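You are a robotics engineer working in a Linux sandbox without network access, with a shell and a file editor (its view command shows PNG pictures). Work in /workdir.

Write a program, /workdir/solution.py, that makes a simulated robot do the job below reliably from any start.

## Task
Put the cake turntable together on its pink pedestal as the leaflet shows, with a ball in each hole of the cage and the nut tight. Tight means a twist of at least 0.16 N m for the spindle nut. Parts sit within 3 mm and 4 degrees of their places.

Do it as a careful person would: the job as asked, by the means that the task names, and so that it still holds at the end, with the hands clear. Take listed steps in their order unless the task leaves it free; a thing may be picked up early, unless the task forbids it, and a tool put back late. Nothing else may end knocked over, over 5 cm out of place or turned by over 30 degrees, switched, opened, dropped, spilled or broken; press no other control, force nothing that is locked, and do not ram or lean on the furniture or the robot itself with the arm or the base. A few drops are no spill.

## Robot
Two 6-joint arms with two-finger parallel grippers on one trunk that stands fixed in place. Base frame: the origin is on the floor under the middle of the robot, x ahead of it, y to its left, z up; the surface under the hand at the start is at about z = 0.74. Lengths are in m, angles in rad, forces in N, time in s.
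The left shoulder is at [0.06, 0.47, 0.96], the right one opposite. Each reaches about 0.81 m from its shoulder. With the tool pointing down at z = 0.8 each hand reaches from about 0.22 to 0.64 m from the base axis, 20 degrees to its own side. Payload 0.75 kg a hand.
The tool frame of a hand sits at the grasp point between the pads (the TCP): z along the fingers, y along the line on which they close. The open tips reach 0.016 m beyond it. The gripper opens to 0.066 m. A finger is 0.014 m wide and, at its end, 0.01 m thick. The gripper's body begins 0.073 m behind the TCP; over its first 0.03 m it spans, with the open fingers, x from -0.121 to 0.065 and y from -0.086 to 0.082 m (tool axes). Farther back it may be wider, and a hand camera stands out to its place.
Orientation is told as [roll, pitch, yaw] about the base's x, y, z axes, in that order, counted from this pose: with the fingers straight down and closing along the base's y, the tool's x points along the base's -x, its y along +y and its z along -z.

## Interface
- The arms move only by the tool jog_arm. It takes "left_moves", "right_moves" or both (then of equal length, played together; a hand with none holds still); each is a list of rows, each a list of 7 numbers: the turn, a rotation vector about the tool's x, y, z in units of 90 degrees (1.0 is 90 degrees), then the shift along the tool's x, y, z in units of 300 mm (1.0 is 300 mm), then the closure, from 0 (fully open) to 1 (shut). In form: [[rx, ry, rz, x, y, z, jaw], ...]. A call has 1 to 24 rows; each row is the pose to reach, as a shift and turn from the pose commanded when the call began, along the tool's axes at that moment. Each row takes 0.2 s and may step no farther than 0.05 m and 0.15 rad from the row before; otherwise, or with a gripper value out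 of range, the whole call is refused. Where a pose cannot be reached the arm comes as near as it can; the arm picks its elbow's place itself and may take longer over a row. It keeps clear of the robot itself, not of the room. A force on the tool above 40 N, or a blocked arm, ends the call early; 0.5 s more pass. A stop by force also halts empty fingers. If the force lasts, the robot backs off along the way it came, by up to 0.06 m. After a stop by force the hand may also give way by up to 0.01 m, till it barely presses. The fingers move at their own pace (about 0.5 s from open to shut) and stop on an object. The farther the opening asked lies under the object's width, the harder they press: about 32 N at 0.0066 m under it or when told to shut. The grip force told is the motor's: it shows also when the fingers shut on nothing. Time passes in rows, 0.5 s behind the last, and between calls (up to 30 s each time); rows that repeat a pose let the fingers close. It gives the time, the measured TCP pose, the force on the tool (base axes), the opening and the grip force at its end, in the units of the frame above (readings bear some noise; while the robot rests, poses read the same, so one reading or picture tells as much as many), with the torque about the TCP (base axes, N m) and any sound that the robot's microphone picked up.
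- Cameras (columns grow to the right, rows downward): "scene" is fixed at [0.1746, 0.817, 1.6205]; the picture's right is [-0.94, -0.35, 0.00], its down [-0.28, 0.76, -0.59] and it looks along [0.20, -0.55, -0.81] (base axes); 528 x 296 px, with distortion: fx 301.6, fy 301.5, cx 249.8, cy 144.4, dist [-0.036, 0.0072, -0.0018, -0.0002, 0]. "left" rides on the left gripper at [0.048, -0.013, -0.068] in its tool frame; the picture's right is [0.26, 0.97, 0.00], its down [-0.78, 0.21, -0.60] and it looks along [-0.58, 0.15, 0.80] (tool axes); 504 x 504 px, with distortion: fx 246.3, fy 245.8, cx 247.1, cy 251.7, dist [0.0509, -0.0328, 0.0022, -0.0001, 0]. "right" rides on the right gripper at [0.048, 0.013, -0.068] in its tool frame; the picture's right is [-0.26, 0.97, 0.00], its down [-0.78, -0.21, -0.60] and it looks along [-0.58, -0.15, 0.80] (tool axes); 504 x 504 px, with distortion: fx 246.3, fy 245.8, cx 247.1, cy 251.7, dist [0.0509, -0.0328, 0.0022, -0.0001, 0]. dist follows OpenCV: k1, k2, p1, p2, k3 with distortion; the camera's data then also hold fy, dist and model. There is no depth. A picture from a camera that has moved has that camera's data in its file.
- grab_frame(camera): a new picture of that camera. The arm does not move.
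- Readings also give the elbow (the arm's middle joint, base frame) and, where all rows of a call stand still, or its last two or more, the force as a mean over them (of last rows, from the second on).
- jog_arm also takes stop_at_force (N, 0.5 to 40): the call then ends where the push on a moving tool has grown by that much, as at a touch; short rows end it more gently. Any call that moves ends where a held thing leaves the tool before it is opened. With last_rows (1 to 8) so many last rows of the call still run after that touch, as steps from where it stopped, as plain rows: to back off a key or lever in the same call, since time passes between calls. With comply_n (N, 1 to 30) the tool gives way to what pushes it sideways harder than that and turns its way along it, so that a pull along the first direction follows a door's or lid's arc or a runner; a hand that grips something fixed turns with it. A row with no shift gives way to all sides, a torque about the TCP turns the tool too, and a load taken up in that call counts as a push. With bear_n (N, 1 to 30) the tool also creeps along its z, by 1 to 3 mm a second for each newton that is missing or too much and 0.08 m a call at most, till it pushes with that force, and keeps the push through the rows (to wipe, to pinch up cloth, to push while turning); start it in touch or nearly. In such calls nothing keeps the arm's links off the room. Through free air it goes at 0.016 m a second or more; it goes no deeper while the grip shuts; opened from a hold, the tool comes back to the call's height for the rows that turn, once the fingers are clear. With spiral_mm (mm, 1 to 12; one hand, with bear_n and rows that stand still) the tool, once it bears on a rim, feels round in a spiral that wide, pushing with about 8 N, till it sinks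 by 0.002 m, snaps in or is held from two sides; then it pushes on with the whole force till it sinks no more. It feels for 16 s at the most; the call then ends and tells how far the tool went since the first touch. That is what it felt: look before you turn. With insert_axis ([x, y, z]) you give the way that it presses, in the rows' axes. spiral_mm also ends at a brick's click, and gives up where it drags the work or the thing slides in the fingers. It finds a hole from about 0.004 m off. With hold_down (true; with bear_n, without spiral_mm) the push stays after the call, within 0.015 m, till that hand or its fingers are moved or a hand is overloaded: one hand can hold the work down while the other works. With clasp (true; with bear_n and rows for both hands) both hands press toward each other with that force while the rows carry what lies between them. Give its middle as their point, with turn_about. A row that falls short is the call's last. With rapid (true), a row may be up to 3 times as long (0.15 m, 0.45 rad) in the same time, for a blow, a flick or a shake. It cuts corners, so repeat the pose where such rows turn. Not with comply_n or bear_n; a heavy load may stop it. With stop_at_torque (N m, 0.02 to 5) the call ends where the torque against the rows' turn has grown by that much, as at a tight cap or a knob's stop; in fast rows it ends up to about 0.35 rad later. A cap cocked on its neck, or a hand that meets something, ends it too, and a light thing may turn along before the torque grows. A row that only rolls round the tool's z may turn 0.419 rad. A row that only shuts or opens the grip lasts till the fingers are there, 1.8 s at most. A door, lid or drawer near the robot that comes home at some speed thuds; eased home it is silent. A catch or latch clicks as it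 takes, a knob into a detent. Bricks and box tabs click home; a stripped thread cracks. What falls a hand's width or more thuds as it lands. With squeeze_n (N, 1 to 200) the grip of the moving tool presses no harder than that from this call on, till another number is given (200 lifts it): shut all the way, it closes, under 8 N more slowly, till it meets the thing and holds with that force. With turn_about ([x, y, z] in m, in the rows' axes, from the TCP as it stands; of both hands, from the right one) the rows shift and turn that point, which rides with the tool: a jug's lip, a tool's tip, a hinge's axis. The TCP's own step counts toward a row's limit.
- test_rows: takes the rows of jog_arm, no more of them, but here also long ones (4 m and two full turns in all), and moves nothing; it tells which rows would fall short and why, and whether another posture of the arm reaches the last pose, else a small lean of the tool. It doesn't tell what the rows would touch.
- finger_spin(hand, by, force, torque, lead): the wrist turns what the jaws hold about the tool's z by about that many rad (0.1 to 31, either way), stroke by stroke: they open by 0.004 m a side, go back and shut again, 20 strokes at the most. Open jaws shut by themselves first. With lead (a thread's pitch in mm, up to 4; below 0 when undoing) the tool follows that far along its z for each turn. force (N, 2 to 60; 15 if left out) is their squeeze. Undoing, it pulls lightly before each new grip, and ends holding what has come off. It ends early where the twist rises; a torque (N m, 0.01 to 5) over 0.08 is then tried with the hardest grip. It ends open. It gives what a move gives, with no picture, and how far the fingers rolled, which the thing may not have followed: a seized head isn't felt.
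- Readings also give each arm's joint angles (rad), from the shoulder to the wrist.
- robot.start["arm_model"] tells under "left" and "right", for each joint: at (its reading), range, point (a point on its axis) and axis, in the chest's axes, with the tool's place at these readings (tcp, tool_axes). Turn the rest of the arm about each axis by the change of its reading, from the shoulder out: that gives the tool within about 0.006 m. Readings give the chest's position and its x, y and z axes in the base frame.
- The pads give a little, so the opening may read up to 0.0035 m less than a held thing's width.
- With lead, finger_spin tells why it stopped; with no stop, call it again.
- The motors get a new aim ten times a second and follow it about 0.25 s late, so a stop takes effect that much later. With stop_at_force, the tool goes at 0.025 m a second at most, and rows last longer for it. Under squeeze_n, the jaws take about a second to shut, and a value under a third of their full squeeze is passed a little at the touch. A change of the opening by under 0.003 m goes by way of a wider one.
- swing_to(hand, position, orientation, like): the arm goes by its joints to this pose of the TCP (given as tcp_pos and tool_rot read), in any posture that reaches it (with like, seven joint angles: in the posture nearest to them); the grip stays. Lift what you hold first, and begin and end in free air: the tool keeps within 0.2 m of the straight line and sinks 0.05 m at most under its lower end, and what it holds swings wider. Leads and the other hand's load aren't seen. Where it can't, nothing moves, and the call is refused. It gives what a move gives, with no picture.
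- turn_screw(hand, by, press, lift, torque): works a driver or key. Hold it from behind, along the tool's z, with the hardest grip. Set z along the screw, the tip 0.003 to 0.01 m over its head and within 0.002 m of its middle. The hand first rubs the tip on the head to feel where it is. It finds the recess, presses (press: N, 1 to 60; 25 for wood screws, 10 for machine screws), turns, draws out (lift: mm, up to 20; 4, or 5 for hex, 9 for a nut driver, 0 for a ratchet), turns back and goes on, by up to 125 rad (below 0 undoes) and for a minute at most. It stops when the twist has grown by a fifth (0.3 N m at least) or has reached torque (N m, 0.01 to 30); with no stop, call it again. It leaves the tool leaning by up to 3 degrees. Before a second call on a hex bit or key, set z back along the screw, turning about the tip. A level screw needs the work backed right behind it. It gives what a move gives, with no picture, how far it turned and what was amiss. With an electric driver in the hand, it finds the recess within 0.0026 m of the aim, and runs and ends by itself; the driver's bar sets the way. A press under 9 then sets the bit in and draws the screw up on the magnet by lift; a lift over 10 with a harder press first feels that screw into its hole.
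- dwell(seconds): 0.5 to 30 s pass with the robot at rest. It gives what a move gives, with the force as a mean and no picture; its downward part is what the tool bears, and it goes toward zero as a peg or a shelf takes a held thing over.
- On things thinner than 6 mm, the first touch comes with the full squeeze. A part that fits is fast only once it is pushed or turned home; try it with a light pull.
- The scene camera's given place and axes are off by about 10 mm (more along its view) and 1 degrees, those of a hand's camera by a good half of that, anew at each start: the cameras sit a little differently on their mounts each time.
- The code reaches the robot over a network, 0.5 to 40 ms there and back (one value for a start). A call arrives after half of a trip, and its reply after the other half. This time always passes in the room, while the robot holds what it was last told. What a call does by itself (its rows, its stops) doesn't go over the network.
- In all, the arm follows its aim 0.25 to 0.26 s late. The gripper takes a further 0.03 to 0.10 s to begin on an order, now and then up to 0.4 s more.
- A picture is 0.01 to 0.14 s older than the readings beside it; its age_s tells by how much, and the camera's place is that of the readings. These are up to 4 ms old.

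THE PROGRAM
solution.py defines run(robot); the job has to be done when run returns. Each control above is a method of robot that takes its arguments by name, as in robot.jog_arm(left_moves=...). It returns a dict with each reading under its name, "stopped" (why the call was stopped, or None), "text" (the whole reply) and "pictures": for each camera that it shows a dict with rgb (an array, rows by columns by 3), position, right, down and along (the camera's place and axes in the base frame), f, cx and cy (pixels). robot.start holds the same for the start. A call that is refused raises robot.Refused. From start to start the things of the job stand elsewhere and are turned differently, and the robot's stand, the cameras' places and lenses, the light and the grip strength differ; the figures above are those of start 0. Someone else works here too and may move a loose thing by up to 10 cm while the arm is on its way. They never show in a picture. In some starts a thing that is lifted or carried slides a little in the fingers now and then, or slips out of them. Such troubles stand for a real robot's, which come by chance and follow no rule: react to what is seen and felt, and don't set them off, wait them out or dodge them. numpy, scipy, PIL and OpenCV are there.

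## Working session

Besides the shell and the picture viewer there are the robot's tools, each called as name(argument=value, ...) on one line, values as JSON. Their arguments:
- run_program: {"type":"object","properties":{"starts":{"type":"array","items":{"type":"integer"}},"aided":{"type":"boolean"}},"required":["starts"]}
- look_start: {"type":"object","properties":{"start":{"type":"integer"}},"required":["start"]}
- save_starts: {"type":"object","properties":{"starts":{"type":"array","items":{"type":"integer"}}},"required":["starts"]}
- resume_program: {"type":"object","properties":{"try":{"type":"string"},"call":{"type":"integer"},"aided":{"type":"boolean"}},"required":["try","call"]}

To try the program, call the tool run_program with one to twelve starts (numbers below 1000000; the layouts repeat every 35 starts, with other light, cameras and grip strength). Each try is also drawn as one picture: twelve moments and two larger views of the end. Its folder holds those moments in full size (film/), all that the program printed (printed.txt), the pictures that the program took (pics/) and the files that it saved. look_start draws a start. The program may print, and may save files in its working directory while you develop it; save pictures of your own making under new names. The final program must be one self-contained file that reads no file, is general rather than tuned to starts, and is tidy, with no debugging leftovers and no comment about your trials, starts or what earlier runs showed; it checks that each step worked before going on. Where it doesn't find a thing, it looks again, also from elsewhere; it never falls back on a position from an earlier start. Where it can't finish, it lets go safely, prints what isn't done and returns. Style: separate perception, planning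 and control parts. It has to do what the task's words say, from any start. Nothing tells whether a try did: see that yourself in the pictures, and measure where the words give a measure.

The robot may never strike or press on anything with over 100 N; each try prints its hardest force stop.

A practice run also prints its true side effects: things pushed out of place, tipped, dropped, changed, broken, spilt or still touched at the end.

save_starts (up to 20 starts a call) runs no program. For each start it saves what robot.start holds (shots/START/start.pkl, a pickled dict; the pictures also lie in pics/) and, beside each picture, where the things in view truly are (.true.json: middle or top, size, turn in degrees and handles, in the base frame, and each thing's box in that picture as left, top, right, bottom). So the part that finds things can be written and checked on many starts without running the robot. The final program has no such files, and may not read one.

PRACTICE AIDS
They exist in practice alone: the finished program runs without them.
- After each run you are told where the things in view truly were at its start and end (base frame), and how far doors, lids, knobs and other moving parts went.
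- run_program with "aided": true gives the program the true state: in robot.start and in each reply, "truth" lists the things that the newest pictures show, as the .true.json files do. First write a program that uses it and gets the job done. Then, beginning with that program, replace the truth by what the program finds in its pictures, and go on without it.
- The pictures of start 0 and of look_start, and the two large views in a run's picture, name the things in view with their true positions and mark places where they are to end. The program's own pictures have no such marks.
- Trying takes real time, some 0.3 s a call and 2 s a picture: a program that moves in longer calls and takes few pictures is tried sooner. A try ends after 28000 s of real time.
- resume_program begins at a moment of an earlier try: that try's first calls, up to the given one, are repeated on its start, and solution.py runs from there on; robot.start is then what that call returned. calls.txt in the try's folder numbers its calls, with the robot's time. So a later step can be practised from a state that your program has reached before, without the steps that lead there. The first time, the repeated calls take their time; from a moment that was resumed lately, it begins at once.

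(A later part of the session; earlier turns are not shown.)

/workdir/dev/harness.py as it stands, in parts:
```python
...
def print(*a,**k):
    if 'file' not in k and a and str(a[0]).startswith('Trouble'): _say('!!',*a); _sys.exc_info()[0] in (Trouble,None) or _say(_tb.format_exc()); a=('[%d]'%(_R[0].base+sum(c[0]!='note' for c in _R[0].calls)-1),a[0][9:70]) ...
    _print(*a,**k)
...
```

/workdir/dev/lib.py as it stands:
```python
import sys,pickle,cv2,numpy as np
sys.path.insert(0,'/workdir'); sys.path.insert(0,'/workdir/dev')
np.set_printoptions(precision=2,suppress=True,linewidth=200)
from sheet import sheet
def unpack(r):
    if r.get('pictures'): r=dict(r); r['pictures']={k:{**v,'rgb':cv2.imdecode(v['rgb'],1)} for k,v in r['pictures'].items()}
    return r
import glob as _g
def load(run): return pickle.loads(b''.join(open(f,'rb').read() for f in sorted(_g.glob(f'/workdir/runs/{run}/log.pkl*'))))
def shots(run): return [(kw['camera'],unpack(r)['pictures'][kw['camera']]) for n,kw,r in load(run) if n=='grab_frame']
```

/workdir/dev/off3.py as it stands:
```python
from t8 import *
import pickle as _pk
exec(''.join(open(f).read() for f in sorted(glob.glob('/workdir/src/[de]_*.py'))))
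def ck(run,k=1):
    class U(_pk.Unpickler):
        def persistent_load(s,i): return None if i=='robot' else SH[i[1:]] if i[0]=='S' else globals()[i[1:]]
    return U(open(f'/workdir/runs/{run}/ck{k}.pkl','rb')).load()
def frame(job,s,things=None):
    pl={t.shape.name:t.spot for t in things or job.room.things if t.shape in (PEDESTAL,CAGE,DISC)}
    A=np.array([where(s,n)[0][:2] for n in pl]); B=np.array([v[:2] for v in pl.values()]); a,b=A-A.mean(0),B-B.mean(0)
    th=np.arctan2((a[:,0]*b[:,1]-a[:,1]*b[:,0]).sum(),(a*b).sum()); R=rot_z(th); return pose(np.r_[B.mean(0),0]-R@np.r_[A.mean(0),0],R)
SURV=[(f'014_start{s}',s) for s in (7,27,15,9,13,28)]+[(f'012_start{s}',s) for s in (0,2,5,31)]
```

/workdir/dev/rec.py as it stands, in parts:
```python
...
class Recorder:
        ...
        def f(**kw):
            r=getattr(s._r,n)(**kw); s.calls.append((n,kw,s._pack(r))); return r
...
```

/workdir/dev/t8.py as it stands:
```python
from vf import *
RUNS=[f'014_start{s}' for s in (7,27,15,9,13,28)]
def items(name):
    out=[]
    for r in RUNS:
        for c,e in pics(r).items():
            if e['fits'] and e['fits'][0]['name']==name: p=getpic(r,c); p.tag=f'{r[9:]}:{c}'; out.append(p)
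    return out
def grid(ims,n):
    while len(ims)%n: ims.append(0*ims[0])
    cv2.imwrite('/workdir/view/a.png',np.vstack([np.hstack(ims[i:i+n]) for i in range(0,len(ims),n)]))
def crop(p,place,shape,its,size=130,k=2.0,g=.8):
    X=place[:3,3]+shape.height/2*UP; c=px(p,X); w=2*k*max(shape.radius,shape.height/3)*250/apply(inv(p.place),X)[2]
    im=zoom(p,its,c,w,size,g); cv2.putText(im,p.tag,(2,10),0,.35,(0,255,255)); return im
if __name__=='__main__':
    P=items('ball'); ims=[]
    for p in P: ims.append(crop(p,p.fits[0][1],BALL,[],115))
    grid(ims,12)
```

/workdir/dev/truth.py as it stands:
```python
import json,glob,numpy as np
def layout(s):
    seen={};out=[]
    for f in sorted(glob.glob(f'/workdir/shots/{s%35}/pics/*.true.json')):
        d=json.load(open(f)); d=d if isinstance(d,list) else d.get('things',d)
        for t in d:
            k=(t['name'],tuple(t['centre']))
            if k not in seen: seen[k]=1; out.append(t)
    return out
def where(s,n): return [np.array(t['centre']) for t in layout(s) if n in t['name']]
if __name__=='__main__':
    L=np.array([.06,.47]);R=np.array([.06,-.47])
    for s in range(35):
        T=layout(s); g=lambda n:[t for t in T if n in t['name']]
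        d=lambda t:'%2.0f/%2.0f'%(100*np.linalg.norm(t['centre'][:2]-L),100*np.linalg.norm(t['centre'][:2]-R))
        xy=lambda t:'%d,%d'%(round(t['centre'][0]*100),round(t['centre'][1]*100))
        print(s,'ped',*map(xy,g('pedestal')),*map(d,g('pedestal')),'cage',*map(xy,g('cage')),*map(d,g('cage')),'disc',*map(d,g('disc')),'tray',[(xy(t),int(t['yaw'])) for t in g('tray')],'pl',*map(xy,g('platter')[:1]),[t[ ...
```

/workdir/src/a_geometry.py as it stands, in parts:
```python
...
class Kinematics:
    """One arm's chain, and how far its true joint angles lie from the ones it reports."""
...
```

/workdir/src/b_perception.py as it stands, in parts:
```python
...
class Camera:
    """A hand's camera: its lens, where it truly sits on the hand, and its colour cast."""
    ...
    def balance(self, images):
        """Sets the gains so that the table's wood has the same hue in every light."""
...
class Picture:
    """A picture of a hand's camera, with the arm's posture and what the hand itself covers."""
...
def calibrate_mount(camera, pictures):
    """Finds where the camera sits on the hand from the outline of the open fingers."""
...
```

View /workdir/view/a.png

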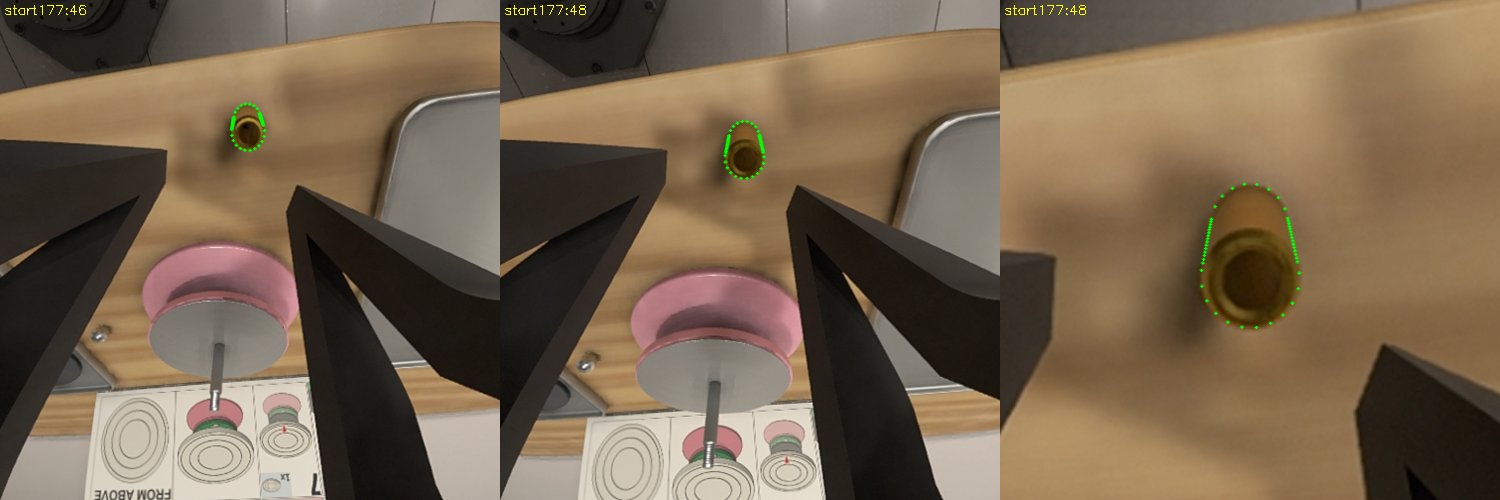

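```bash
cd /workdir; sed -n 1,330p src/b_perception.py
```

```text
# ======================================================================================================
# Perception
# ======================================================================================================

class Shape:
    """A part as the camera sees it: edges and round bodies about an origin in the middle of its foot.

    Bodies are cylinders (radius, bottom, top). A cue names the colour on the inner side of an outline;
    a hint names what must show near the part's middle for a spot to be worth a closer look.
    """

    def __init__(self, name, bodies=(), hint=None):
        self.name, self.bodies, self.hint = name, list(bodies), hint
        self.edges, self.walls, self.sphere = [], [], 0.0

    def edge(self, points, tangents, faces, cue, crease):
        """Edge points between two faces; they show as an outline, or also as a crease."""
        spread = [np.broadcast_to(np.array(item, float), np.shape(points)) for item in (points, tangents, *faces)]
        self.edges.append((*spread, cue, crease))
        return self

    def rim(self, radius, height, lid=1, cue=None, crease=False, hole=False, at=(0, 0), count=None):
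        around = compass(count or int(np.clip(radius * 1500, 20, 96)))
        return self.edge(np.r_[at, height] + radius * around, np.cross(UP, around),
                         (-around if hole else around, lid * UP), cue, crease)

    def drum(self, radius, bottom, top, cue=None, **options):
        if top - bottom > 0.6 * radius and not options:
            self.walls.append((radius, bottom, top, cue))
        return self.rim(radius, top, 1, cue, **options).rim(radius, bottom, -1, cue, **options)

    def bore(self, radius, height, at=(0, 0)):
        return self.rim(radius, height, crease=True, hole=True, at=at)

    def plate(self, radius, bottom, top, cue):
        return self.rim(radius, top, 1, cue, crease=True).rim(radius, bottom, -1, cue)

    def line(self, start, end, outward, cue=None, count=16):
        points = np.linspace(start, end, count)
        return self.edge(points, unit(points[-1] - points[0]), (outward, outward), cue, None)

    def ball(self, radius):
        self.sphere = radius
        return self

    def add(self, other, lift=0.0):
        """Takes in the edges of another part that stands higher by the lift."""
        self.edges += [(points + lift * UP, *rest) for points, *rest in other.edges]
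        self.walls += [(radius, bottom + lift, top + lift, cue) for radius, bottom, top, cue in other.walls]
        return self

    def outline(self, eye, every=1):
        """Yields points, unit steps outward across the sight line, which points show, and the cue."""
        eye = eye[..., None, :]
        for points, tangents, first, second, cue, crease in self.edges:
            points, tangents, first, second = (item[::every] for item in (points, tangents, first, second))
            sight = eye - points
            faces = (sight * first).sum(-1) > 0, (sight * second).sum(-1) > 0
            across = unit(np.cross(tangents, sight))
            across *= np.sign((across * (first + second)).sum(-1, keepdims=True) + 1e-9)
            shows = faces[0] | faces[1] if crease else faces[0] ^ faces[1]
            yield points + 0 * sight, across, shows | (crease is None), cue
        for radius, bottom, top, cue in self.walls:
            heights = np.linspace(bottom, top, int((top - bottom) / 0.0025) + 2)[1:-1][::every]
            graze = np.arccos(np.minimum(1, radius / (norm(eye[..., :2], axis=-1) + 1e-9)))
            angles = np.arctan2(eye[..., 1], eye[..., 0]) + graze * np.repeat([1, -1], len(heights))
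            across = np.stack([np.cos(angles), np.sin(angles), 0 * angles], -1)
            yield radius * across + np.tile(heights, 2)[:, None] * UP, across, graze + 0 * angles > 0.2, cue
        if self.sphere:
            sight, around = eye - self.sphere * UP, compass(32 // every)
            level = unit(np.cross(sight, [0.02, 0.03, 1.0]))
            across = around[:, :1] * level + around[:, 1:2] * np.cross(unit(sight), level)
            reach = self.sphere / np.sqrt(1 - self.sphere ** 2 / (sight ** 2).sum(-1, keepdims=True))
            yield self.sphere * UP + reach * across, across, np.ones(across.shape[:-1], bool), None

    def hides(self, points, eye, shrink=0.0006):
        """Which points lie behind one of the bodies."""
        sight, hidden = eye - points, np.zeros(points.shape[:-1], bool)
        climb = np.where(abs(sight[..., 2]) < 1e-9, 1e-9, sight[..., 2])
        nearest = -(points[..., :2] * sight[..., :2]).sum(-1) / ((sight[..., :2] ** 2).sum(-1) + 1e-12)
        for radius, bottom, top in self.bodies:
            ends = np.clip([(height - points[..., 2]) / climb for height in (bottom + shrink, top - shrink)], 0, 1)
            passing = points[..., :2] + np.clip(nearest, ends.min(0), ends.max(0))[..., None] * sight[..., :2]
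            hidden |= (ends[0] != ends[1]) & (norm(passing, axis=-1) < radius - shrink)
        return hidden

    def turned_over(self, place):
        return place @ pose(self.height * UP, rot_y(np.pi))

    @property
    def radius(self):
        return max((body[0] for body in self.bodies), default=0.15)

    @property
    def height(self):
        return max((body[2] for body in self.bodies), default=0.0)


# Heights above the pedestal's foot.
RACE, DISC_SEAT, PLATTER_SEAT, HUB_TOP, SHOULDER = 0.0543, 0.0733, 0.0786, 0.0943, 0.095
NUT_SEAT, NUT_START, THREAD_TOP = 0.0975, 0.1057, 0.109
PITCH = 0.00125
CAGE_PLATE, POCKETS = 0.008, 0.047 * compass(6)
SKIRT, SOCKET_DEPTH, RIM = 0.025, 0.034, np.array([-0.11, 0.0, 0.032])
TRAY_FLOOR, TRAY_RIM, TRAY_HALF, POST_SPOT = 0.004, 0.012, np.array([0.17, 0.14]), np.array([0.045, 0.0, 0.004])
LEAFLET_HALF, LEAFLET_TOP = 0.21, np.array([0.193, 0.0, 0.265])
WORK_AREA = np.array([[0.2, -0.55], [0.78, 0.95]])

BASE = Shape("base").rim(0.085, 0.0078, cue="pink", crease=True)
PEDESTAL = Shape("pedestal", [(0.085, 0, 0.0078), (0.0645, 0.047, RACE), (0.005, RACE, THREAD_TOP)])
PEDESTAL.add(BASE).rim(0.06425, RACE, cue="grey", crease=True)
BUSH = Shape("bush", [(0.009, 0, 0.041)], "brass").drum(0.009, 0.0005, 0.0402, "yellow")
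CAGE = Shape("cage", [(0.064, 0.003, CAGE_PLATE), (0.0147, 0, 0.018)]).plate(0.064, 0.003, CAGE_PLATE, "green")
CAGE_HOLES = Shape("holes", CAGE.bodies).add(CAGE)
for pocket in POCKETS:
    CAGE_HOLES.bore(0.0101, CAGE_PLATE, pocket[:2])
CAGE.bore(0.0095, 0.018)
BALL = Shape("ball", [(0.0095, 0, 0.019)], "glint").ball(0.0095)
DISC = Shape("disc", [(0.064, 0, 0.0053), (0.02, 0.0053, 0.021)]).drum(0.064, 0, 0.0053, "dark").bore(0.0094, 0.021)
NUT = Shape("nut", [(0.014, 0, 0.0115), (0.0122, 0.0115, 0.013)], "brass").drum(0.0137, 0.001, 0.0114, "yellow")
NUT.bore(0.0042, 0.013)
PLATTER = Shape("platter", [(0.0343, 0, SKIRT), (0.11, SKIRT, 0.039)]).rim(0.11, 0.039, cue="white", crease=True)
SOCKET = Shape("socket", [(0.0343, 0, SOCKET_DEPTH), (0.11, SOCKET_DEPTH, 0.039)])
SOCKET.rim(0.0343, 0, -1, crease=True).walls.append((0.0343, 0, SKIRT, None))
PLATTER_SIDE = Shape("platter's side", SOCKET.bodies).add(SOCKET)
PLATTER_SIDE.rim(0.11, 0.039, crease=True, count=300).rim(0.11, SKIRT, -1, crease=True, count=240)
POST = Shape("post", [(0.02, 0, 0.06)])


def tray_shape():
    shape = Shape("tray")
    for normal in compass(4):
        middle, along = np.r_[TRAY_HALF, 0] * normal + TRAY_RIM * UP, np.r_[TRAY_HALF - 0.025, 0] * np.cross(UP, normal)
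        shape.line(middle - along, middle + along, normal, "grey", 24)
    return shape


def leaflet_shape():
    half = np.array([0, LEAFLET_HALF, 0])
    shape = Shape("leaflet").line(-half, half, -LEAFLET_TOP, "white", 40)
    return shape.line(half, half + LEAFLET_TOP / 2, half, "white").line(-half, LEAFLET_TOP / 2 - half, -half, "white")


TRAY, LEAFLET = tray_shape(), leaflet_shape()

FINGER_TIP, FINGER_FRONT, FINGER_BACK = 0.0152, 0.008, -0.0016


def finger_corners(side, width):
    """A finger's two corners at the tip, and the ways in which its outline runs back from them."""
    near, far = (np.array([x, side * width / 2, FINGER_TIP]) for x in (FINGER_FRONT, FINGER_BACK))
    return near, far, np.array([0.209, side * 0.414, -1]), np.array([-0.350, side * 0.0953, -1])


def fingers_shape(width):
    shape = Shape("fingers")
    for side in (1, -1):
        near, far, near_way, far_way = finger_corners(side, width)
        back = near + [0, side * 0.0026, 0]
        shape.line(0.85 * near + 0.15 * far, 0.15 * near + 0.85 * far, [0, -side, 1], "dark", 8)
        shape.line(far + 0.003 * far_way, far + 0.05 * far_way, [-1, -side, 0], "dark", 24)
        shape.line(back + 0.003 * near_way, back + 0.036 * near_way, [1, side * 0.3, 1], "dark", 20)
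    return shape


@dataclass(eq=False)
class Thing:
    """Something in the room, where it was last seen, and whether it is built into the turntable."""
    shape: Shape
    place: np.ndarray
    fitted: bool = False

    @property
    def spot(self):
        return self.place[:3, 3]

    @property
    def lying(self):
        return self.place[2, 2] < 0.5

    def hides(self, points, eye):
        inward = inv(self.place)
        return self.shape.hides(apply(inward, points), apply(inward, eye), -0.0015)

    def distance(self, points, footprint=False):
        """How far the points are from it, or from the ground that it takes up."""
        x, y, z = np.moveaxis(apply(inv(self.place), points), -1, 0)
        if self.shape is LEAFLET:
            slope = unit(LEAFLET_TOP)
            return np.max([z * slope[0] - x * slope[2], abs(y) - LEAFLET_HALF, z - LEAFLET_TOP[2]], 0)
        if self.shape is TRAY:
            beyond = np.stack([abs(x), abs(y)], -1) - TRAY_HALF
            outside = norm(np.maximum(beyond, 0), axis=-1) + np.minimum(beyond.max(-1), 0)
            rim = np.maximum(abs(outside + 0.004) - 0.004, z - TRAY_RIM)
            return rim if footprint else np.minimum(rim, np.maximum(outside, z - TRAY_FLOOR + 0.004))
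        if footprint:
            return np.hypot(x, y) - self.shape.bodies[0][0]
        gaps = [(np.hypot(x, y) - radius, np.maximum(bottom - z, z - top)) for radius, bottom, top in self.shape.bodies]
        return np.min([np.hypot(*np.maximum(gap, 0)) + np.minimum(np.maximum(*gap), 0) for gap in gaps], 0)


def sample(image, pixels):
    flat = np.asarray(pixels, np.float32).reshape(-1, 2)
    rows = np.concatenate([flat, np.zeros((256 - len(flat) % 256, 2), np.float32)]).reshape(-1, 256, 2)
    values = cv2.remap(image, rows, None, cv2.INTER_LINEAR, borderMode=cv2.BORDER_REPLICATE)
    return values.reshape(-1, *image.shape[2:])[:len(flat)].reshape(pixels.shape[:-1] + image.shape[2:])


class Camera:
    """A hand's camera: its lens, where it truly sits on the hand, and its colour cast."""

    WOOD = np.array([1.0, 0.775, 0.5])

    def __init__(self, shot, chain, joints):
        self.chain = chain
        self.focus, self.centre = np.array([shot["f"], shot["fy"]]), np.array([shot["cx"], shot["cy"]])
        self.distortion = np.array(shot["dist"], float)
        self.told = inv(chain.forward(joints)) @ self.place_of(shot)
        self.mount = self.by_fingers = self.told
        self.gains = np.ones(3, np.float32)

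    @staticmethod
    def place_of(shot):
        axes = np.array([shot["right"], shot["down"], shot["along"]]).T
        return pose(shot["position"], Rotation.from_matrix(axes).as_matrix())

    def project(self, points):
        depth = np.maximum(points[..., 2], 1e-4)
        x, y = points[..., 0] / depth, points[..., 1] / depth
        k1, k2, p1, p2, k3 = self.distortion
        square = np.minimum(x * x + y * y, 2.5)
        radial = 1 + square * (k1 + square * (k2 + square * k3))
        radial, mixed = radial + 2 * np.clip(p1 * y + p2 * x, -0.1, 0.1), square[..., None] * [p2, p1]
        return (np.stack([x * radial, y * radial], -1) + mixed) * self.focus + self.centre

    def balance(self, images):
        """Sets the gains so that the table's wood has the same hue in every light."""
        colours = np.concatenate([image[:220:4, ::4].reshape(-1, 3) for image in images]).astype(float)
        colours = colours[(colours[:, 0] > 50) & (colours[:, 0] < 245)]
        hues = colours / colours[:, :1]
        wood = (hues[:, 2] < 0.72 * hues[:, 1]) & (hues[:, 2] > 0.15) & (hues[:, 1] > 0.5) & (hues[:, 1] < 0.9)
        if wood.sum() > 200:
            self.gains = (self.WOOD / np.median(hues[wood], 0)).astype(np.float32)


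class Picture:
    """A picture of a hand's camera, with the arm's posture and what the hand itself covers."""

    def __init__(self, camera, shot, width):
        self.camera, self.raw, self.width = camera, shot["rgb"], width
        self.joints = camera.chain.inverse(camera.place_of(shot) @ inv(camera.told))

    @property
    def tool(self):
        return self.camera.chain.true_pose(self.joints)

    @property
    def place(self):
        return self.tool @ self.camera.mount

    @functools.lru_cache(24)
    def layer(self, name):
        """The colours, a colour cue, or the pixels in which the room cannot be seen."""
        return np.float32(self.covered() if name == "covered" else self.tint(name))

    def tint(self, name):
        if name == "colour":
            return cv2.GaussianBlur(self.raw.astype(np.float32) * self.camera.gains, (0, 0), 0.7)
        colour = self.layer("colour")
        red, green, blue = cv2.split(colour)
        light = (red + green + blue) / 3 + 8
        if name == "pink":
            return np.clip(((red + blue) / 2 - green) / light * 5, 0, 1)
        if name == "green":
            return np.log(np.maximum(green - np.maximum(red, blue), 0) + 0.1 * light + 3) * 0.7
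        if name == "yellow":
            glare = np.clip(np.minimum(np.minimum(red, green / self.camera.gains[1]) - 215, green - blue) / 20, 0, 1)
            return np.maximum(3 * glare, 5 * (np.minimum(green, red * 0.95) - blue) / (green + 6))
        if name == "brass":
            return cv2.dilate(self.layer("yellow"), np.ones((15, 15))) > 2.5
        if name == "glint":
            peaks = cv2.morphologyEx(np.log(light), cv2.MORPH_TOPHAT, np.ones((11, 11)))
            return cv2.dilate(peaks, np.ones((21, 21))) > 0.12
        if name == "grey":
            return np.clip(1.4 - (red - np.minimum(green, blue)) / light * 3, 0, 1)
        if name == "white":
            return 2 * np.log(blue + 8)
        return -2 * np.log(light)

    def covered(self):
        mask = np.ones(self.raw.shape[:2], np.uint8)
        mask[4:-4, 4:-4] = 0
        for side in (1, -1):
            near, far, near_way, far_way = finger_corners(side, self.width)
            back = near + [0, side * 0.0026, 0]
            chain = [far + length * far_way for length in (0.075, 0.06, 0.04, 0.02, 0)] + [near]
            chain += [back + length * near_way for length in (0, 0.015, 0.03)]
            pixels = self.camera.project(apply(inv(self.camera.mount), np.array(chain)))
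            edge = np.sign(pixels[-1, 0] - pixels[5, 0]) * 2000
            rise = min(0, (pixels[-1, 1] - pixels[-2, 1]) / abs(pixels[-1, 0] - pixels[-2, 0]))
            corners = [pixels[-1] + [edge, 2000 * rise], [edge, 2000], [pixels[0, 0], 2000]]
            cv2.fillPoly(mask, [np.int32(np.vstack([pixels, corners]).round())], 1)
        return cv2.dilate(mask, np.ones((7, 7), np.uint8))

    def clear(self, pixels):
        return sample(self.layer("covered"), pixels) < 0.5

    def trace(self, pixels, normals, cue, reach):
        """How far along each normal the best edge lies, in pixels, and whether there is one."""
        steps = np.arange(-reach - 2, reach + 2.01, 0.5)
        lines = pixels[:, None] + steps[:, None] * normals[:, None]
        colours, steps = sample(self.layer("colour"), lines), steps[4:-4]
        slope = norm(colours[:, 5:-3] - colours[:, 3:-5], axis=2)
        score = slope / np.sqrt(colours[:, 4:-4].mean(2) + 10) * np.exp(-0.7 * (steps / reach) ** 2)
        if cue:
            level = sample(self.layer(cue), lines)
            score *= np.clip(3 * (level[:, :-8] - level[:, 8:]) - 0.15, 0, 1)
        score[:, 1:-1] *= (slope[:, 1:-1] >= slope[:, 2:]) & (slope[:, 1:-1] > slope[:, :-2])
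        score[:, [0, -1]] = 0
        rows, best = np.arange(len(pixels)), np.clip(score.argmax(1), 1, len(steps) - 2)
        before, peak, after = (slope[rows, best + step] for step in (-1, 0, 1))
        fine = np.clip(0.25 * (before - after) / np.minimum(before - 2 * peak + after, -1e-6), -0.5, 0.5)
        return steps[best] + fine, score[rows, best] > 0.3


@dataclass
class Fit:
    """Where a shape was found; the share of its visible outline that lies on edges tells how surely."""
```

```bash
cd /workdir; sed -n '330,$p' src/b_perception.py
```

```text
    """Where a shape was found; the share of its visible outline that lies on edges tells how surely."""
    place: np.ndarray
    count: int
    visible: int
    weight: np.ndarray

    @property
    def share(self):
        return self.count / max(self.visible, 1)


WIDE = (12, 8, 5, 3, 2, 2)  # how many pixels away a fit seeks its edges, round by round


def measure(shape, place, picture, reach, blockers):
    """The outline's misses in pixels, how they change with the shape's pose, and which have an edge."""
    relative = inv(picture.place) @ place
    eye, parts = inv(relative)[:3, 3], [(np.zeros(0), np.zeros((0, 6)), np.zeros(0, bool))]
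    for points, across, shows, cue in shape.outline(eye):
        pixels = picture.camera.project(apply(relative, points))
        shows = shows & (bool(shape.sphere) | ~shape.hides(points, eye))
        if shape.name != "fingers":
            shows &= picture.clear(pixels)
        for blocker in blockers:
            shows &= ~blocker.hides(apply(place, points), apply(place, eye))
        if not shows.any():
            continue
        points, across, pixels = points[shows], across[shows], pixels[shows]
        moved = picture.camera.project(apply(relative, points[:, None] + 1e-5 * np.eye(3)))
        flow = (moved - pixels[:, None]) / 1e-5
        along = np.einsum("ni,nij->nj", np.cross(across, eye - points), flow)
        normals = unit(along[:, ::-1] * [1, -1])
        normals *= np.sign(np.einsum("ni,nij,nj->n", across, flow, normals))[:, None]
        pull = np.einsum("nij,nj->ni", flow, normals)
        misses, found = picture.trace(pixels, normals, cue, reach)
        parts.append((misses, np.c_[pull, np.cross(points, pull)], found))
    return [np.concatenate(column) for column in zip(*parts)]


def fit(shape, guess, pictures, doubt, reaches=(8, 5, 3, 2), blockers=()):
    """Moves the shape from a guess, uncertain by doubt in its own six axes, onto the pictures' edges."""
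    place, prior = guess, np.diag(1 / np.square(doubt))
    for reach in reaches:
        misses, slopes, found = map(np.concatenate, zip(*(measure(shape, place, picture, reach, blockers)
                                                          for picture in pictures)))
        drift, step = untwist(inv(guess) @ place), np.zeros(6)
        for scale in reach * np.array([1, 0.5, 0.3, 0.2, 0.2]):
            trust = found / (1 + ((misses - slopes @ step) / scale) ** 2) / max(1, reach / 2) ** 2
            weight = slopes.T @ (slopes * trust[:, None])
            step = np.linalg.solve(weight + prior, slopes.T @ (trust * misses) - prior @ drift)
        place = place @ twist(step)
    hits = found & (abs(misses - slopes @ step) < 0.8)
    return Fit(place, int(hits.sum()), len(hits), weight)


def outline_likeness(shape, picture, spots, rotation):
    """For each spot: how well the colours on both sides of the outline fit, and how much of it shows."""
    place = picture.place
    eyes, inward = np.float32((place[:3, 3] - spots) @ rotation), np.float32(rotation.T @ place[:3, :3])
    total, seen, whole = np.zeros((3, len(spots)))
    for points, across, shows, cue in shape.outline(eyes, 2):
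        sight, offset = points - eyes[:, None], across * (0.002 if shape.radius < 0.03 else 0.007)
        inner, outer = (picture.camera.project((sight + way * offset) @ inward) for way in (-1, 1))
        clear = shows & picture.clear(inner) & picture.clear(outer)
        if cue:
            contrast = sample(picture.layer(cue), inner) - sample(picture.layer(cue), outer)
            total += (np.clip(contrast / 0.7, -1, 1) * clear).sum(1)
            seen, whole = seen + clear.sum(1), whole + shows.sum(1)
    return total / np.maximum(seen, 1), seen / np.maximum(whole, 1)


def ball_rings(picture, spots, rings, count):
    """Pixels on rings about each ball; the inner ones follow the core, in which it mirrors the room."""
    inward, radius = inv(picture.place), BALL.sphere
    sight = apply(inward, spots + radius * UP)
    level, middle = unit(np.cross(sight, [0, 1, 0])), picture.camera.project(sight)
    axes = [(picture.camera.project(sight + radius * way) - picture.camera.project(sight - radius * way)) / 2
            for way in (level, np.cross(unit(sight), level))]
    rise = picture.camera.project(apply(inward, spots + 1.2 * radius * UP)) - middle
    rings = np.array(rings)[:, None, None]
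    around = np.einsum("rai,inj->nraj", rings * compass(count)[:, :2], np.array(axes))
    return middle[:, None, None] + around + rise[:, None, None] * (rings < 0.8)


def ball_likeness(shape, picture, spots, rotation):
    """A steel ball shows as a grey core with a glint, closed all round and not part of any bright line."""
    pixels = ball_rings(picture, spots, (0.15, 0.35, 0.55, 0.75, 0.95, 1.2, 1.5), 16)
    colours = sample(picture.layer("colour"), pixels) + 8
    logs, light = np.log(colours), np.log(colours.mean(-1))
    blue, core = logs[..., 2] - logs[..., 0], np.sort(light[:, :3].reshape(len(spots), -1))
    peak = core[:, -3:].mean(1)

    def line_through(rings):
        return rings.max(1).reshape(-1, 2, 8).min(1).max(1)

    glint = np.minimum(peak - np.maximum(core[:, :24].mean(1), np.sort(light[:, 3])[:, -5]), 0.6)
    closed = np.log(np.sort(norm(np.diff(logs[:, 1:6], axis=1), axis=-1).sum(1))[:, :3].mean(1) + 0.05)
    lone = np.clip(peak - line_through(light[:, 4:6]), -0.2, 0.5)
    grey = np.clip(blue[:, :3].mean((1, 2)) - line_through(blue[:, 5:]), -0.2, 0.4)
    tinted = np.minimum(abs(logs[:, :3] @ [-0.5, 1, -0.5]).mean((1, 2)), 0.2)
    shade = np.clip(np.median(light[:, 5:], (1, 2)) - np.median(light[:, 3:5], (1, 2)), -0.3, 0.2)
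    score = 0.4 * glint + 0.37 * closed + 1.15 * lone + 0.65 * grey - 5.5 * tinted + shade + 0.04
    if np.median(norm(spots - picture.place[:3, 3], axis=1)) < 0.18:
        rim = np.log(sample(picture.layer("colour"), ball_rings(picture, spots, (0.9, 1.05, 1.2), 32)) + 8)
        steps = norm(np.diff(rim, axis=1), axis=-1)
        score = 0.4 * score + 0.8 * np.clip(10 * steps[:, 0] - 15 * steps[:, 1], -0.3, 1).mean(1)
    return np.maximum(score, 0), picture.clear(pixels).mean((1, 2)) ** 3


def roughness(picture, spot):
    """How mottled a pocket looks: a ball mirrors the room, the bare race is plain. None if it is hidden."""
    pixels = ball_rings(picture, spot[None] - 0.002 * UP, (0.15, 0.3, 0.45, 0.6), 16).reshape(-1, 2)
    colours = sample(picture.layer("colour"), pixels)
    steel = colours[:, 1] < 1.15 * np.maximum(colours[:, 0], colours[:, 2])
    if not picture.clear(pixels).all() or steel.sum() < 25:
        return None
    light, plane = np.log(colours[steel].mean(1) + 8), np.c_[pixels - pixels.mean(0), np.ones(len(pixels))][steel]
    return np.median(abs(light - plane @ np.linalg.lstsq(plane, light, rcond=None)[0]))


def votes(shape, picture, middles, rotation, things):
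    """For each place of a part's middle: how like it the picture looks there, and how much that counts."""
    place, (scores, counts) = picture.place, np.zeros((2, len(middles)))
    ranges = norm(middles - place[:3, 3], axis=1)
    pixels = picture.camera.project(apply(inv(place), middles))
    keep = np.flatnonzero((abs(pixels - picture.camera.centre) < 290).all(1) & (ranges < 0.52))
    if shape.hint:
        keep = keep[picture.clear(pixels[keep])]
    for thing in things:
        keep = keep[~thing.hides(middles[keep], place[:3, 3])]
    counts[keep] = 1 / np.maximum(ranges[keep], 0.2) ** 2
    if shape.hint:
        keep = keep[sample(picture.layer(shape.hint), pixels[keep]) > 0.5]
    likeness = ball_likeness if shape.sphere else outline_likeness
    for some in (keep[first:first + 3000] for first in range(0, len(keep), 3000)):
        scores[some], showing = likeness(shape, picture, middles[some] - shape.height / 2 * rotation[:, 2], rotation)
        counts[some] *= showing * (showing > 0.4)
    return scores * (counts > 0), counts


def search(shape, pictures, level, things=(), around=None, least=0.25, rotation=np.eye(3)):
    """Places where the pictures together show such a part, as (score, pose), best first.

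    The level is the height of the part's lowest point; around is a middle and how far from it to look."""
    low, high = WORK_AREA if around is None else (around[0][:2] - around[1], around[0][:2] + around[1])
    step = 0.008 if shape.radius > 0.03 else 0.002 if (high - low).max() > 0.05 else 0.001
    level += shape.height / 2 if rotation[2, 2] > 0.5 else shape.radius
    grid = np.stack(np.meshgrid(*map(np.arange, low, high, [step] * 2), level), -1)[:, :, 0]
    free = grid[..., 0] > STAND[0]
    for thing in things:
        free &= thing.distance(grid) > 0.6 * min(shape.radius, shape.height / 2)
    scores, (total, weights) = np.zeros(free.shape), np.zeros((2, free.sum()))
    for picture in pictures:
        scores[free], counts = votes(shape, picture, grid[free], rotation, things)
        if shape.hint and len(pictures) > 1:  # the pictures may disagree by some millimetres
            scores = cv2.dilate(scores, cv2.getStructuringElement(cv2.MORPH_ELLIPSE, (5, 5))) * free
        total, weights = total + scores[free] * counts, weights + counts
    spots, scores, found = grid[free] - shape.height / 2 * rotation[:, 2], total / (weights + 2), []
    while len(found) < 12 and len(spots) and scores.max() > least:
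        near = norm(spots - spots[scores.argmax()], axis=1) < 1.7 * shape.radius + 0.003
        crest = np.maximum(scores - 0.8 * scores.max(), 0) * near
        found.append((scores.max(), pose(crest @ spots / crest.sum(), rotation)))
        scores[near] = -1
    return found


def calibrate_mount(camera, pictures):
    """Finds where the camera sits on the hand from the outline of the open fingers."""
    still = copy.copy(pictures[0])
    still.raw = np.sort([picture.raw for picture in pictures], 0)[len(pictures) * 3 // 4]
    shape, camera.mount = fingers_shape(still.width), camera.told
    fits = [fit(shape, still.tool @ pose(offset), [still], [0.006] * 3 + [0.008] * 3, (30, 20, 12, 7, 4, 3, 2, 2))
            for offset in [(0, 0, 0), (0.008, 0, 0), (-0.008, 0, 0), (0, 0, 0.01), (0, 0, -0.01)]]
    best = max(fits, key=lambda found: found.count)
    camera.mount = camera.by_fingers = inv(best.place) @ still.tool @ camera.told
    return best


def sight(shape, picture, level):
    """A large part in one picture, fitted so loosely that the arm's errors do not matter; or None."""
    best = None
    for _, guess in search(shape, [picture], level)[:2]:
        found = fit(shape, guess, [picture], [0.02, 0.02, 0.015, 0.07, 0.07, 1e-4], WIDE)
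        fair = found.place[2, 2] > 0.98 and abs(found.place[2, 3] - level) < 0.04
        if fair and found.share > 0.72 and found.count > 55 and (best is None or found.count > best.count):
            best = found
    return best


def calibrate_arms(cameras, sightings, levels, slack=0.0006):
    """Finds the joints' errors that make all sightings of the large parts agree.

    A sighting is a picture, a shape, its pose in the camera's frame, and the weight of that pose.
    Returns where the parts stand.
    """
    size = 18 * len(cameras)
    shapes = list(dict.fromkeys(shape for _, shape, _, _ in sightings))
    spots = [np.median([(picture.place @ seen)[:3, 3] for picture, other, seen, _ in sightings if other is shape], 0)
             for shape in shapes]
    start = np.r_[np.zeros(size), np.ravel([[*spot[:2], levels[shape][0]] for shape, spot in zip(shapes, spots)])]
    doubt = np.r_[np.tile(np.repeat([0.01, 0.045, 0.003, 0.005, slack, 0.002], 3), len(cameras)),
                  np.ravel([[0.1, 0.1, levels[shape][1]] for shape in shapes])]
    noise = np.diag(np.square([0.0003, 0.0003, 0.0004, 0.003, 0.003]))
    whiten = [inv(np.linalg.cholesky(inv(weight[:5, :5] + np.eye(5)) + noise)) for *_, weight in sightings]
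    backs = [inv(seen) for _, _, seen, _ in sightings]

    def misses(values):
        arms = dict(zip(cameras, values[:size].reshape(-1, 18)))
        places, views, rows = values[size:].reshape(-1, 3), {}, []
        for (picture, shape, _, _), back, scale in zip(sightings, backs, whiten):
            if picture not in views:
                camera, own = picture.camera, arms[picture.camera]
                views[picture] = inv(camera.chain.true_pose(picture.joints, own[:12]) @ twist(own[12:]) @ camera.by_fingers)
            error = back @ views[picture]
            rows.append(scale @ np.r_[apply(error, places[shapes.index(shape)]), -error[1, 2], error[0, 2]])
        return np.array(rows)

    values, trust = start, np.ones(len(sightings))
    for limit in (40, 12, 5, 3):
        values = least_squares(lambda x: np.r_[(misses(x) * trust[:, None]).ravel(), (x - start) / doubt], values,
                               x_scale=doubt, method="lm", max_nfev=3 * len(values)).x
        bad = norm(misses(values), axis=1)
        trust = 1 / (1 + (bad / limit) ** 2)
    for camera, own in zip(cameras, values[:size].reshape(-1, 18)):
        camera.chain.errors, camera.mount = own[:12], twist(own[12:]) @ camera.by_fingers
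    return dict(zip(shapes, values[size:].reshape(-1, 3)))


def floor_at(spot, things):
    """The height of the table or tray under a spot."""
    trays = [thing for thing in things if thing.shape is TRAY]
    on_tray = any((abs(apply(inv(tray.place), spot)[:2]) < TRAY_HALF).all() for tray in trays)
    return TABLE + TRAY_FLOOR * on_tray


def slipped_poses(shape, held):
    """Poses that a part may have taken between the fingers: it can slide out, and the platter can droop and swing."""
    slides = (0, 0.005, 0.01, 0.015)
    if shape in (BALL, NUT):  # these are too short to slide far
        return []
    if shape is not PLATTER:
        return [shifted(held, slide) for slide in itertools.product((0, -0.005, 0.005), [0], slides)]
    pinch, changes = pose(RIM), np.arange(-0.05, 0.5, 0.05) - np.arcsin(held[2, 2])
    turns = [pinch @ pose(rotation=rot_y(change) @ rot_z(swing)) @ inv(pinch) @ pose(rotation=rot_z(-swing))
             for change in changes for swing in (-0.07, 0, 0.07)]
    return [shifted(held, slide * UP) @ turn for slide in slides for turn in turns]


def fit_held(shape, held, picture):
    """A part's pose between the fingers, or None if the picture does not show it there."""
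    def rated(guess):
        if shape is PLATTER:  # its socket tells the right fit from the near ones
            found = fit(PLATTER_SIDE, picture.tool @ guess, [picture], [0.005] * 3 + [0.06, 0.06, 1e-4], WIDE)
            return 0.75 * found.share + 0.25 * fit(SOCKET, found.place, [picture], [1e-5] * 6, (2,)).share, found.place
        tilt = 1e-4 if shape is BALL else 0.06
        found = fit(shape, picture.tool @ guess, [picture], [0.002, 0.002, 0.002, tilt, tilt, 1e-4], WIDE)
        return found.share, found.place

    score, place = rated(held)
    if score < 0.78:
        score, place = max([(score + 0.08, place), *map(rated, slipped_poses(shape, held))], key=lambda pair: pair[0])
    return inv(picture.tool) @ place if score > 0.53 else None


class Room:
    """The things on the table, as the pictures have shown them."""

    LANDMARKS = {PEDESTAL: (TABLE, 0.0003), CAGE: (TABLE + TRAY_FLOOR, 0.002), DISC: (TABLE + TRAY_FLOOR, 0.002),
                 PLATTER: (TABLE + 0.017, 0.02)}  # the height of each one's foot, and how sure that is
    LIKENESS = {BALL: 0.46, BUSH: 0.56, NUT: 0.56}  # the least score that makes a spot worth a visit

    def __init__(self):
        self.things, self.sightings, self.false_spots = [], [], []
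        self.filled = [False] * len(POCKETS)

    def loose(self, shape):
        return [thing for thing in self.things if thing.shape is shape and not thing.fitted]

    def built_in(self, shape):
        return next((thing for thing in self.things if thing.shape is shape and thing.fitted), None)

    def besides(self, *things):
        return [thing for thing in self.things if thing not in things]

    def on_axis(self, height):
        return self.built_in(PEDESTAL).spot + height * UP

    def pocket(self, index):
        return apply(self.built_in(CAGE).place, POCKETS[index])

    def note_landmarks(self, pictures):
        for picture, (shape, (level, _)) in itertools.product(pictures, self.LANDMARKS.items()):
            found = sight(shape, picture, level)
            if found:
                self.sightings.append((picture, shape, inv(picture.place) @ found.place, found.weight))

    def sighted(self, shape):
        """Roughly where a landmark has been seen, or None."""
        spots = [(picture.place @ seen)[:3, 3] for picture, other, seen, _ in self.sightings if other is shape]
        return np.median(spots, 0) if spots else None

    def furnish(self, cameras, pictures):
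        """Calibrates the arms on the landmarks, then finds all the rest in the pictures."""
        spots = calibrate_arms(cameras, self.sightings, self.LANDMARKS)
        self.things = [Thing(shape, pose(spot), shape is PEDESTAL) for shape, spot in spots.items()]
        for shape, count, around in ((LEAFLET, 1, (np.array([0.7, 0.2]), np.array([0.2, 0.4]))), (TRAY, 2, None)):
            for _, guess in search(shape, pictures, TABLE, around=around, least=0.45)[:count]:
                found = fit(shape, guess, pictures, [0.01, 0.01, 1e-4, 1e-4, 1e-4, 0.05], blockers=self.things)
                self.things.append(Thing(shape, found.place))
        for shape in (PLATTER, DISC, CAGE, BUSH, NUT):
            if not self.loose(shape):
                self.find(shape, pictures)
        for tray, platter in itertools.product(self.loose(TRAY), self.loose(PLATTER)):
            if norm(tray.spot - platter.spot) < 0.2:
                self.things.append(Thing(POST, tray.place @ pose(POST_SPOT)))
        self.find(BALL, pictures, most=len(POCKETS))

    def find(self, shape, pictures, around=None, most=1, fallen=False):
        """Searches the pictures for loose parts of a kind; a bush that has fallen may lie on its side."""
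        others = [thing for thing in self.things if not (shape is PLATTER and thing.shape is POST)]
        stances = [(TABLE + 0.002, np.eye(3))] + [(TABLE + 0.03, np.eye(3))] * (shape is PLATTER)
        if fallen and shape is BUSH:
            stances += [(TABLE + 0.002, rot_z(turn) @ rot_y(np.pi / 2)) for turn in np.arange(12) * np.pi / 12]
        least = self.LIKENESS.get(shape, 0.4)
        options = [(score - 0.1 * sum(norm(place[:3, 3] - spot) < 0.01 for spot in self.false_spots), place)
                   for level, rotation in stances
                   for score, place in search(shape, pictures, level, others, around, least, rotation)]
        for score, place in sorted(options, key=lambda option: -option[0])[:most]:
            if shape.radius > 0.03:
                found = fit(shape, place, pictures, [0.006, 0.006, 0.004, 0.02, 0.02, 1e-4], blockers=others)
                place, score = found.place, score * (found.share > 0.2)
            else:
                place[2, 3] += floor_at(place[:3, 3], self.things) - TABLE - 0.002
            if score > least:
                self.things.append(Thing(shape, place))

    def refit(self, thing, picture, height_doubt=0.001):
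        """Measures a part anew from close by; False if it is not there."""
        shape, place, reaches = thing.shape, thing.place, WIDE
        doubt = [0.003, 0.003, height_doubt, 10 * height_doubt, 10 * height_doubt, 1e-4]
        if thing.lying:
            doubt = [height_doubt, 0.004, 0.004, 0.15, 1e-3, 1e-4]
        elif shape.radius < 0.03:
            reaches = (5, 3, 2, 2)
            if not thing.fitted:
                spots = search(shape, [picture], thing.spot[2], around=(thing.spot, 0.012), least=0.38)
                if not spots:
                    return False
                place = spots[0][1]
        if shape is not BALL:
            found = fit(shape, place, [picture], doubt, reaches, self.besides(thing))
            if found.share < 0.45 or found.count < 10:
                return False
            place = found.place
        thing.place = place
        return True

    def stack_shape(self):
        """The turntable as far as it is built: its base and the topmost wide part show best."""
        stack = [(thing.shape, thing.spot[2] - self.on_axis(0)[2]) for thing in self.things
                 if thing.fitted and thing.shape is not BALL]
        shape = Shape("turntable", [(radius, bottom + lift, top + lift)
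                                    for part, lift in stack for radius, bottom, top in part.bodies])
        part, lift = max((item for item in stack if item[0].radius > 0.03), key=lambda item: item[1])
        return shape.add(part) if part is PEDESTAL else shape.add(BASE).add(part, lift)

    def move_stack(self, spot):
        shift = spot - self.on_axis(0)
        for thing in self.things:
            if thing.fitted:
                thing.place = shifted(thing.place, shift)

    def refit_stack(self, picture, blockers=()):
        """Measures the turntable anew if enough of it shows; False if it is plainly not where it was."""
        others = [thing for thing in self.things if not thing.fitted or thing.shape is BALL] + list(blockers)
        found = fit(self.stack_shape(), pose(self.on_axis(0)), [picture], [0.003, 0.003, 0.0015, 0.01, 0.01, 1e-4],
                    WIDE, others)
        if found.count >= 20 and found.share > 0.45:
            self.move_stack(apply(found.place, HUB_TOP * UP) - HUB_TOP * UP)
        return found.share > 0.25 or found.visible < 30

    def find_stack(self, pictures):
        shape = self.stack_shape()
        for _, guess in search(shape, pictures, TABLE, around=(self.on_axis(0), 0.15), least=0.3)[:1]:
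            self.move_stack(fit(shape, guess, pictures, [0.006, 0.006, 0.001, 0.005, 0.005, 1e-4]).place[:3, 3])

    def inspect_cage(self, picture, blockers=(), margin=0.05):
        """Finds how the cage is turned and which of its pockets hold a ball; False if it does not show.

        What is known of a pocket stands unless the picture goes against it by the margin."""
        cage, eye = self.built_in(CAGE), picture.place[:3, 3]
        balls = [thing for thing in self.things if thing.shape is BALL and thing.fitted]
        blockers = [self.built_in(BUSH), self.built_in(PEDESTAL), *blockers]
        fits = [fit(CAGE_HOLES, pose(cage.spot, cage.place[:3, :3] @ rot_z(turn)), [picture],
                    [0.003, 0.003, 0.001, 0.01, 0.01, 0.08], blockers=blockers) for turn in np.arange(-3, 4) * 0.15]
        found = max(fits, key=lambda option: option.count)
        if found.share < 0.45 or found.count < 30:
            return False
        self.move_stack(found.place[:3, 3] - RACE * UP)
        cage.place = pose(cage.spot, rot_z(np.arctan2(found.place[1, 0], found.place[0, 0])))
        for index in range(len(POCKETS)):
            rough = roughness(picture, self.pocket(index))
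            core = self.pocket(index) + 0.008 * UP + 0.005 * compass(6)
            if rough is not None and not any(blocker.hides(core, eye).any() for blocker in blockers):
                self.filled[index] = bool(rough > 0.13 + (-margin if self.filled[index] else margin))
        self.things = self.besides(*balls) + [Thing(BALL, pose(self.pocket(index)), True)
                                              for index in np.flatnonzero(self.filled)]
        return True
```

```bash
cd /workdir; export OMP_NUM_THREADS=1 OPENBLAS_NUM_THREADS=1; cat dev/t45.py; cat dev/off2.py | head -50; ls runs/031_start177/pics | head -8; ls shots | head -3; ls shots/7 shots/7/pics
```

```text
# offline survey from a run's pics/: time and peak memory
from off3 import *
import json,resource,os
def rss(): return resource.getrusage(resource.RUSAGE_SELF).ru_maxrss//1024
run=sys.argv[1]; ref=ck('029_start140',0); room=Room(); pictures=[]; t=time.process_time(); print('base',rss())
files=sorted(glob.glob(f'/workdir/runs/{run}/pics/*.json'))[3:]
cams=[]
for arm,n in zip(ref.hands.arms,(10,9)):
    fs=[f for f in files if arm.hand in f][:n]
    Ps=[Picture(arm.camera,{**json.load(open(f)),'rgb':cv2.imread(f[:-4]+'png')[:,:,::-1].copy()},.0659) for f in fs]
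    sw=Ps[:n-5]; arm.camera.balance([p.raw for p in sw]); calibrate_mount(arm.camera,sw); room.note_landmarks(Ps); pictures+=Ps; cams.append(arm.camera); print(arm.hand,rss(),time.process_time()-t)
room.furnish(cams,pictures); print(rss(),time.process_time()-t)
for th in room.things: print(th.shape.name,(th.spot*1e3).round(),end='; ')
from lib import *
import time,importlib,glob
from truth import layout,where
exec(''.join(open(f).read() for f in sorted(glob.glob('/workdir/src/[abc]_*.py'))))
def setup(run):
    L=load(run); st=unpack(L[0][2]); cams={}; P=[]
    for h,s in(('left',-1),('right',1)):
        cams[h]=Camera(st['pictures'][h],Kinematics([.06,-.47*s,.96],s),np.delete(st[h+'_joint angles'],2))
    last=st
    for n,kw,r in L[1:]:
        if n=='note': continue
        if n=='grab_frame': h=kw['camera']; p=Picture(cams[h],unpack(r)['pictures'][h],last[h+'_width']); p.hand=h; p.truth=r.get('truth'); P.append(p)
        elif 'time' in r: last=r
    return cams,P
def draw(pic,items,im=None,sc=1):
    if im is None: im=cv2.resize(pic.raw[:,:,::-1],None,fx=sc,fy=sc,interpolation=cv2.INTER_CUBIC).copy()
    for shape,place,col in items:
        rel=inv(pic.place)@place; eye=inv(rel)[:3,3]
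        for X,_,sh,_ in shape.outline(eye):
            for u in pic.camera.project(apply(rel,X[sh&(bool(shape.sphere)|~shape.hides(X,eye))])):
                if abs(u).max()<900: cv2.circle(im,tuple(np.int32(((u+.5)*sc-.5)*8)),6,col,-1,cv2.LINE_AA,3)
    return im
def setup_old(run):
    L=[e for e in pickle.load(open(f'/workdir/runs/{run}/log.pkl','rb')) if e['pic']]; cams={}; P=[]
    for e in L:
        (h,sh),=e['pic'].items(); s=-1 if h=='left' else 1
        if h not in cams: cams[h]=Camera(sh,Kinematics([.06,-.47*s,.96],s),np.delete(e['r'][h+'_joint angles'],2))
        p=Picture(cams[h],sh,e['r'][h+'_width']); p.hand=h; P.append(p)
    return cams,P
def zoom(pic,items,c,w,size=500,gam=1):
    sc=size/w; M=np.array([[sc,0,size/2-c[0]*sc],[0,sc,size/2-c[1]*sc]])
    im=cv2.warpAffine(np.uint8(255*(pic.raw[:,:,::-1]/255.)**gam),M,(size,size),flags=cv2.INTER_CUBIC)
    for shape,place,col in items:
        rel=inv(pic.place)@place; eye=inv(rel)[:3,3]
        for X,_,sh,_ in shape.outline(eye):
            for u in pic.camera.project(apply(rel,X[sh&(bool(shape.sphere)|~shape.hides(X,eye))])):
                if abs(u).max()<900: cv2.circle(im,tuple(np.int32((u*sc+M[:,2])*8)),8,col,-1,cv2.LINE_AA,3)
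    return im
def px(pic,X): return pic.camera.project(apply(inv(pic.place),X))
def calibrated(s):
    cal,pl=pickle.load(open('/tmp/cal.pkl','rb'))[s]; cams,P=setup(f'011_start{s}')
    for h,c in cams.items(): c.chain.errors,c.mount,c.gains=cal[h]; c.by_fingers=c.mount
    A=np.array([where(s,n)[0][:2] for n in pl]); B=np.array([v[:2] for v in pl.values()]); a,b=A-A.mean(0),B-B.mean(0)
    th=np.arctan2((a[:,0]*b[:,1]-a[:,1]*b[:,0]).sum(),(a*b).sum()); R=rot_z(th); G=pose(np.r_[B.mean(0),0]-R@np.r_[A.mean(0),0],R)
    return cams,P,pl,G
000_left.json
000_left.png
000_right.json
000_right.png
000_scene.json
000_scene.png
005_left.json
005_left.png
0
1
10
shots/7:
pics
start.pkl

shots/7/pics:
000_left.json
000_left.png
000_left.true.json
000_right.json
000_right.png
000_right.true.json
000_scene.json
000_scene.png
000_scene.true.json
```

```bash
cd /workdir; export OMP_NUM_THREADS=1 OPENBLAS_NUM_THREADS=1; cat > dev/t51.py <<'E'
# collect finger stills
from off3 import *
import json,os,pickle
out={}
for d in sorted(glob.glob('/workdir/runs/0[123]*_start*')):
    run=d.split('/')[-1]
    if not os.path.exists(d+'/ck0.pkl'): continue
    try: job=ck(run,0)
    except Exception as e: print(run,e); continue
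    files=sorted(glob.glob(d+'/pics/*.json'))[3:]
    for arm,n in zip(job.hands.arms,(5,4)):
        fs=[f for f in files if arm.hand in f][:n]
        if len(fs)<n: continue
        raws=[cv2.imread(f[:-4]+'png')[:,:,::-1].copy() for f in fs]
        shot=json.load(open(fs[0])); shot['rgb']=np.sort(raws,0)[n*3//4]
        cam=arm.camera; cam.balance(raws)
        out[run,arm.hand]=(shot,cam.told,cam.gains,arm.width)
pickle.dump(out,open('/tmp/stills.pkl','wb')); print(len(out))
E
cd dev; python3 t51.py; cat > t52.py <<'E'
from off3 import *
import pickle
S=pickle.load(open('/tmp/stills.pkl','rb'))
def still(key):
    shot,told,gains,w=S[key]; s=-1 if key[1]=='left' else 1
    cam=Camera(shot,Kinematics([.06,-.47*s,.96],s),np.array([0,.2,1.4,0,1.5,0])); cam.told=cam.mount=told; cam.gains=gains
    return Picture(cam,shot,w)
if __name__=='__main__':
    R=[]; t=time.process_time()
    for key in S:
        p=still(key); f=calibrate_mount(p.camera,[p]); m=p.camera.mount[:3,3]*1e3
        R.append((f.count,key,m.round(1),(p.camera.told[:3,3]*1e3).round(1)))
    for r in sorted(R,key=lambda r:r[0])[:12]: print(*r)
    print(np.percentile([r[0] for r in R],[10,25,50,90]),(time.process_time()-t)/len(R))
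    M=np.array([r[2]*[1,1 if r[1][1]=='left' else -1,1] for r in R]); print(M.mean(0),M.std(0),M.min(0),M.max(0))
    M=np.array([r[2]-r[3] for r in R]); print(M.mean(0),M.std(0),M.min(0),M.max(0))
E
python3 t52.py
```

```text
Traceback (most recent call last):
  File "/workdir/dev/t51.py", line 11, in <module>
    for arm,n in zip(job.hands.arms,(5,4)):
                     ^^^^^^^^^
AttributeError: 'Job' object has no attribute 'hands'
Traceback (most recent call last):
  File "/workdir/dev/t52.py", line 3, in <module>
    S=pickle.load(open('/tmp/stills.pkl','rb'))
                  ~~~~^^^^^^^^^^^^^^^^^^^^^^^^
FileNotFoundError: [Errno 2] No such file or directory: '/tmp/stills.pkl'
```

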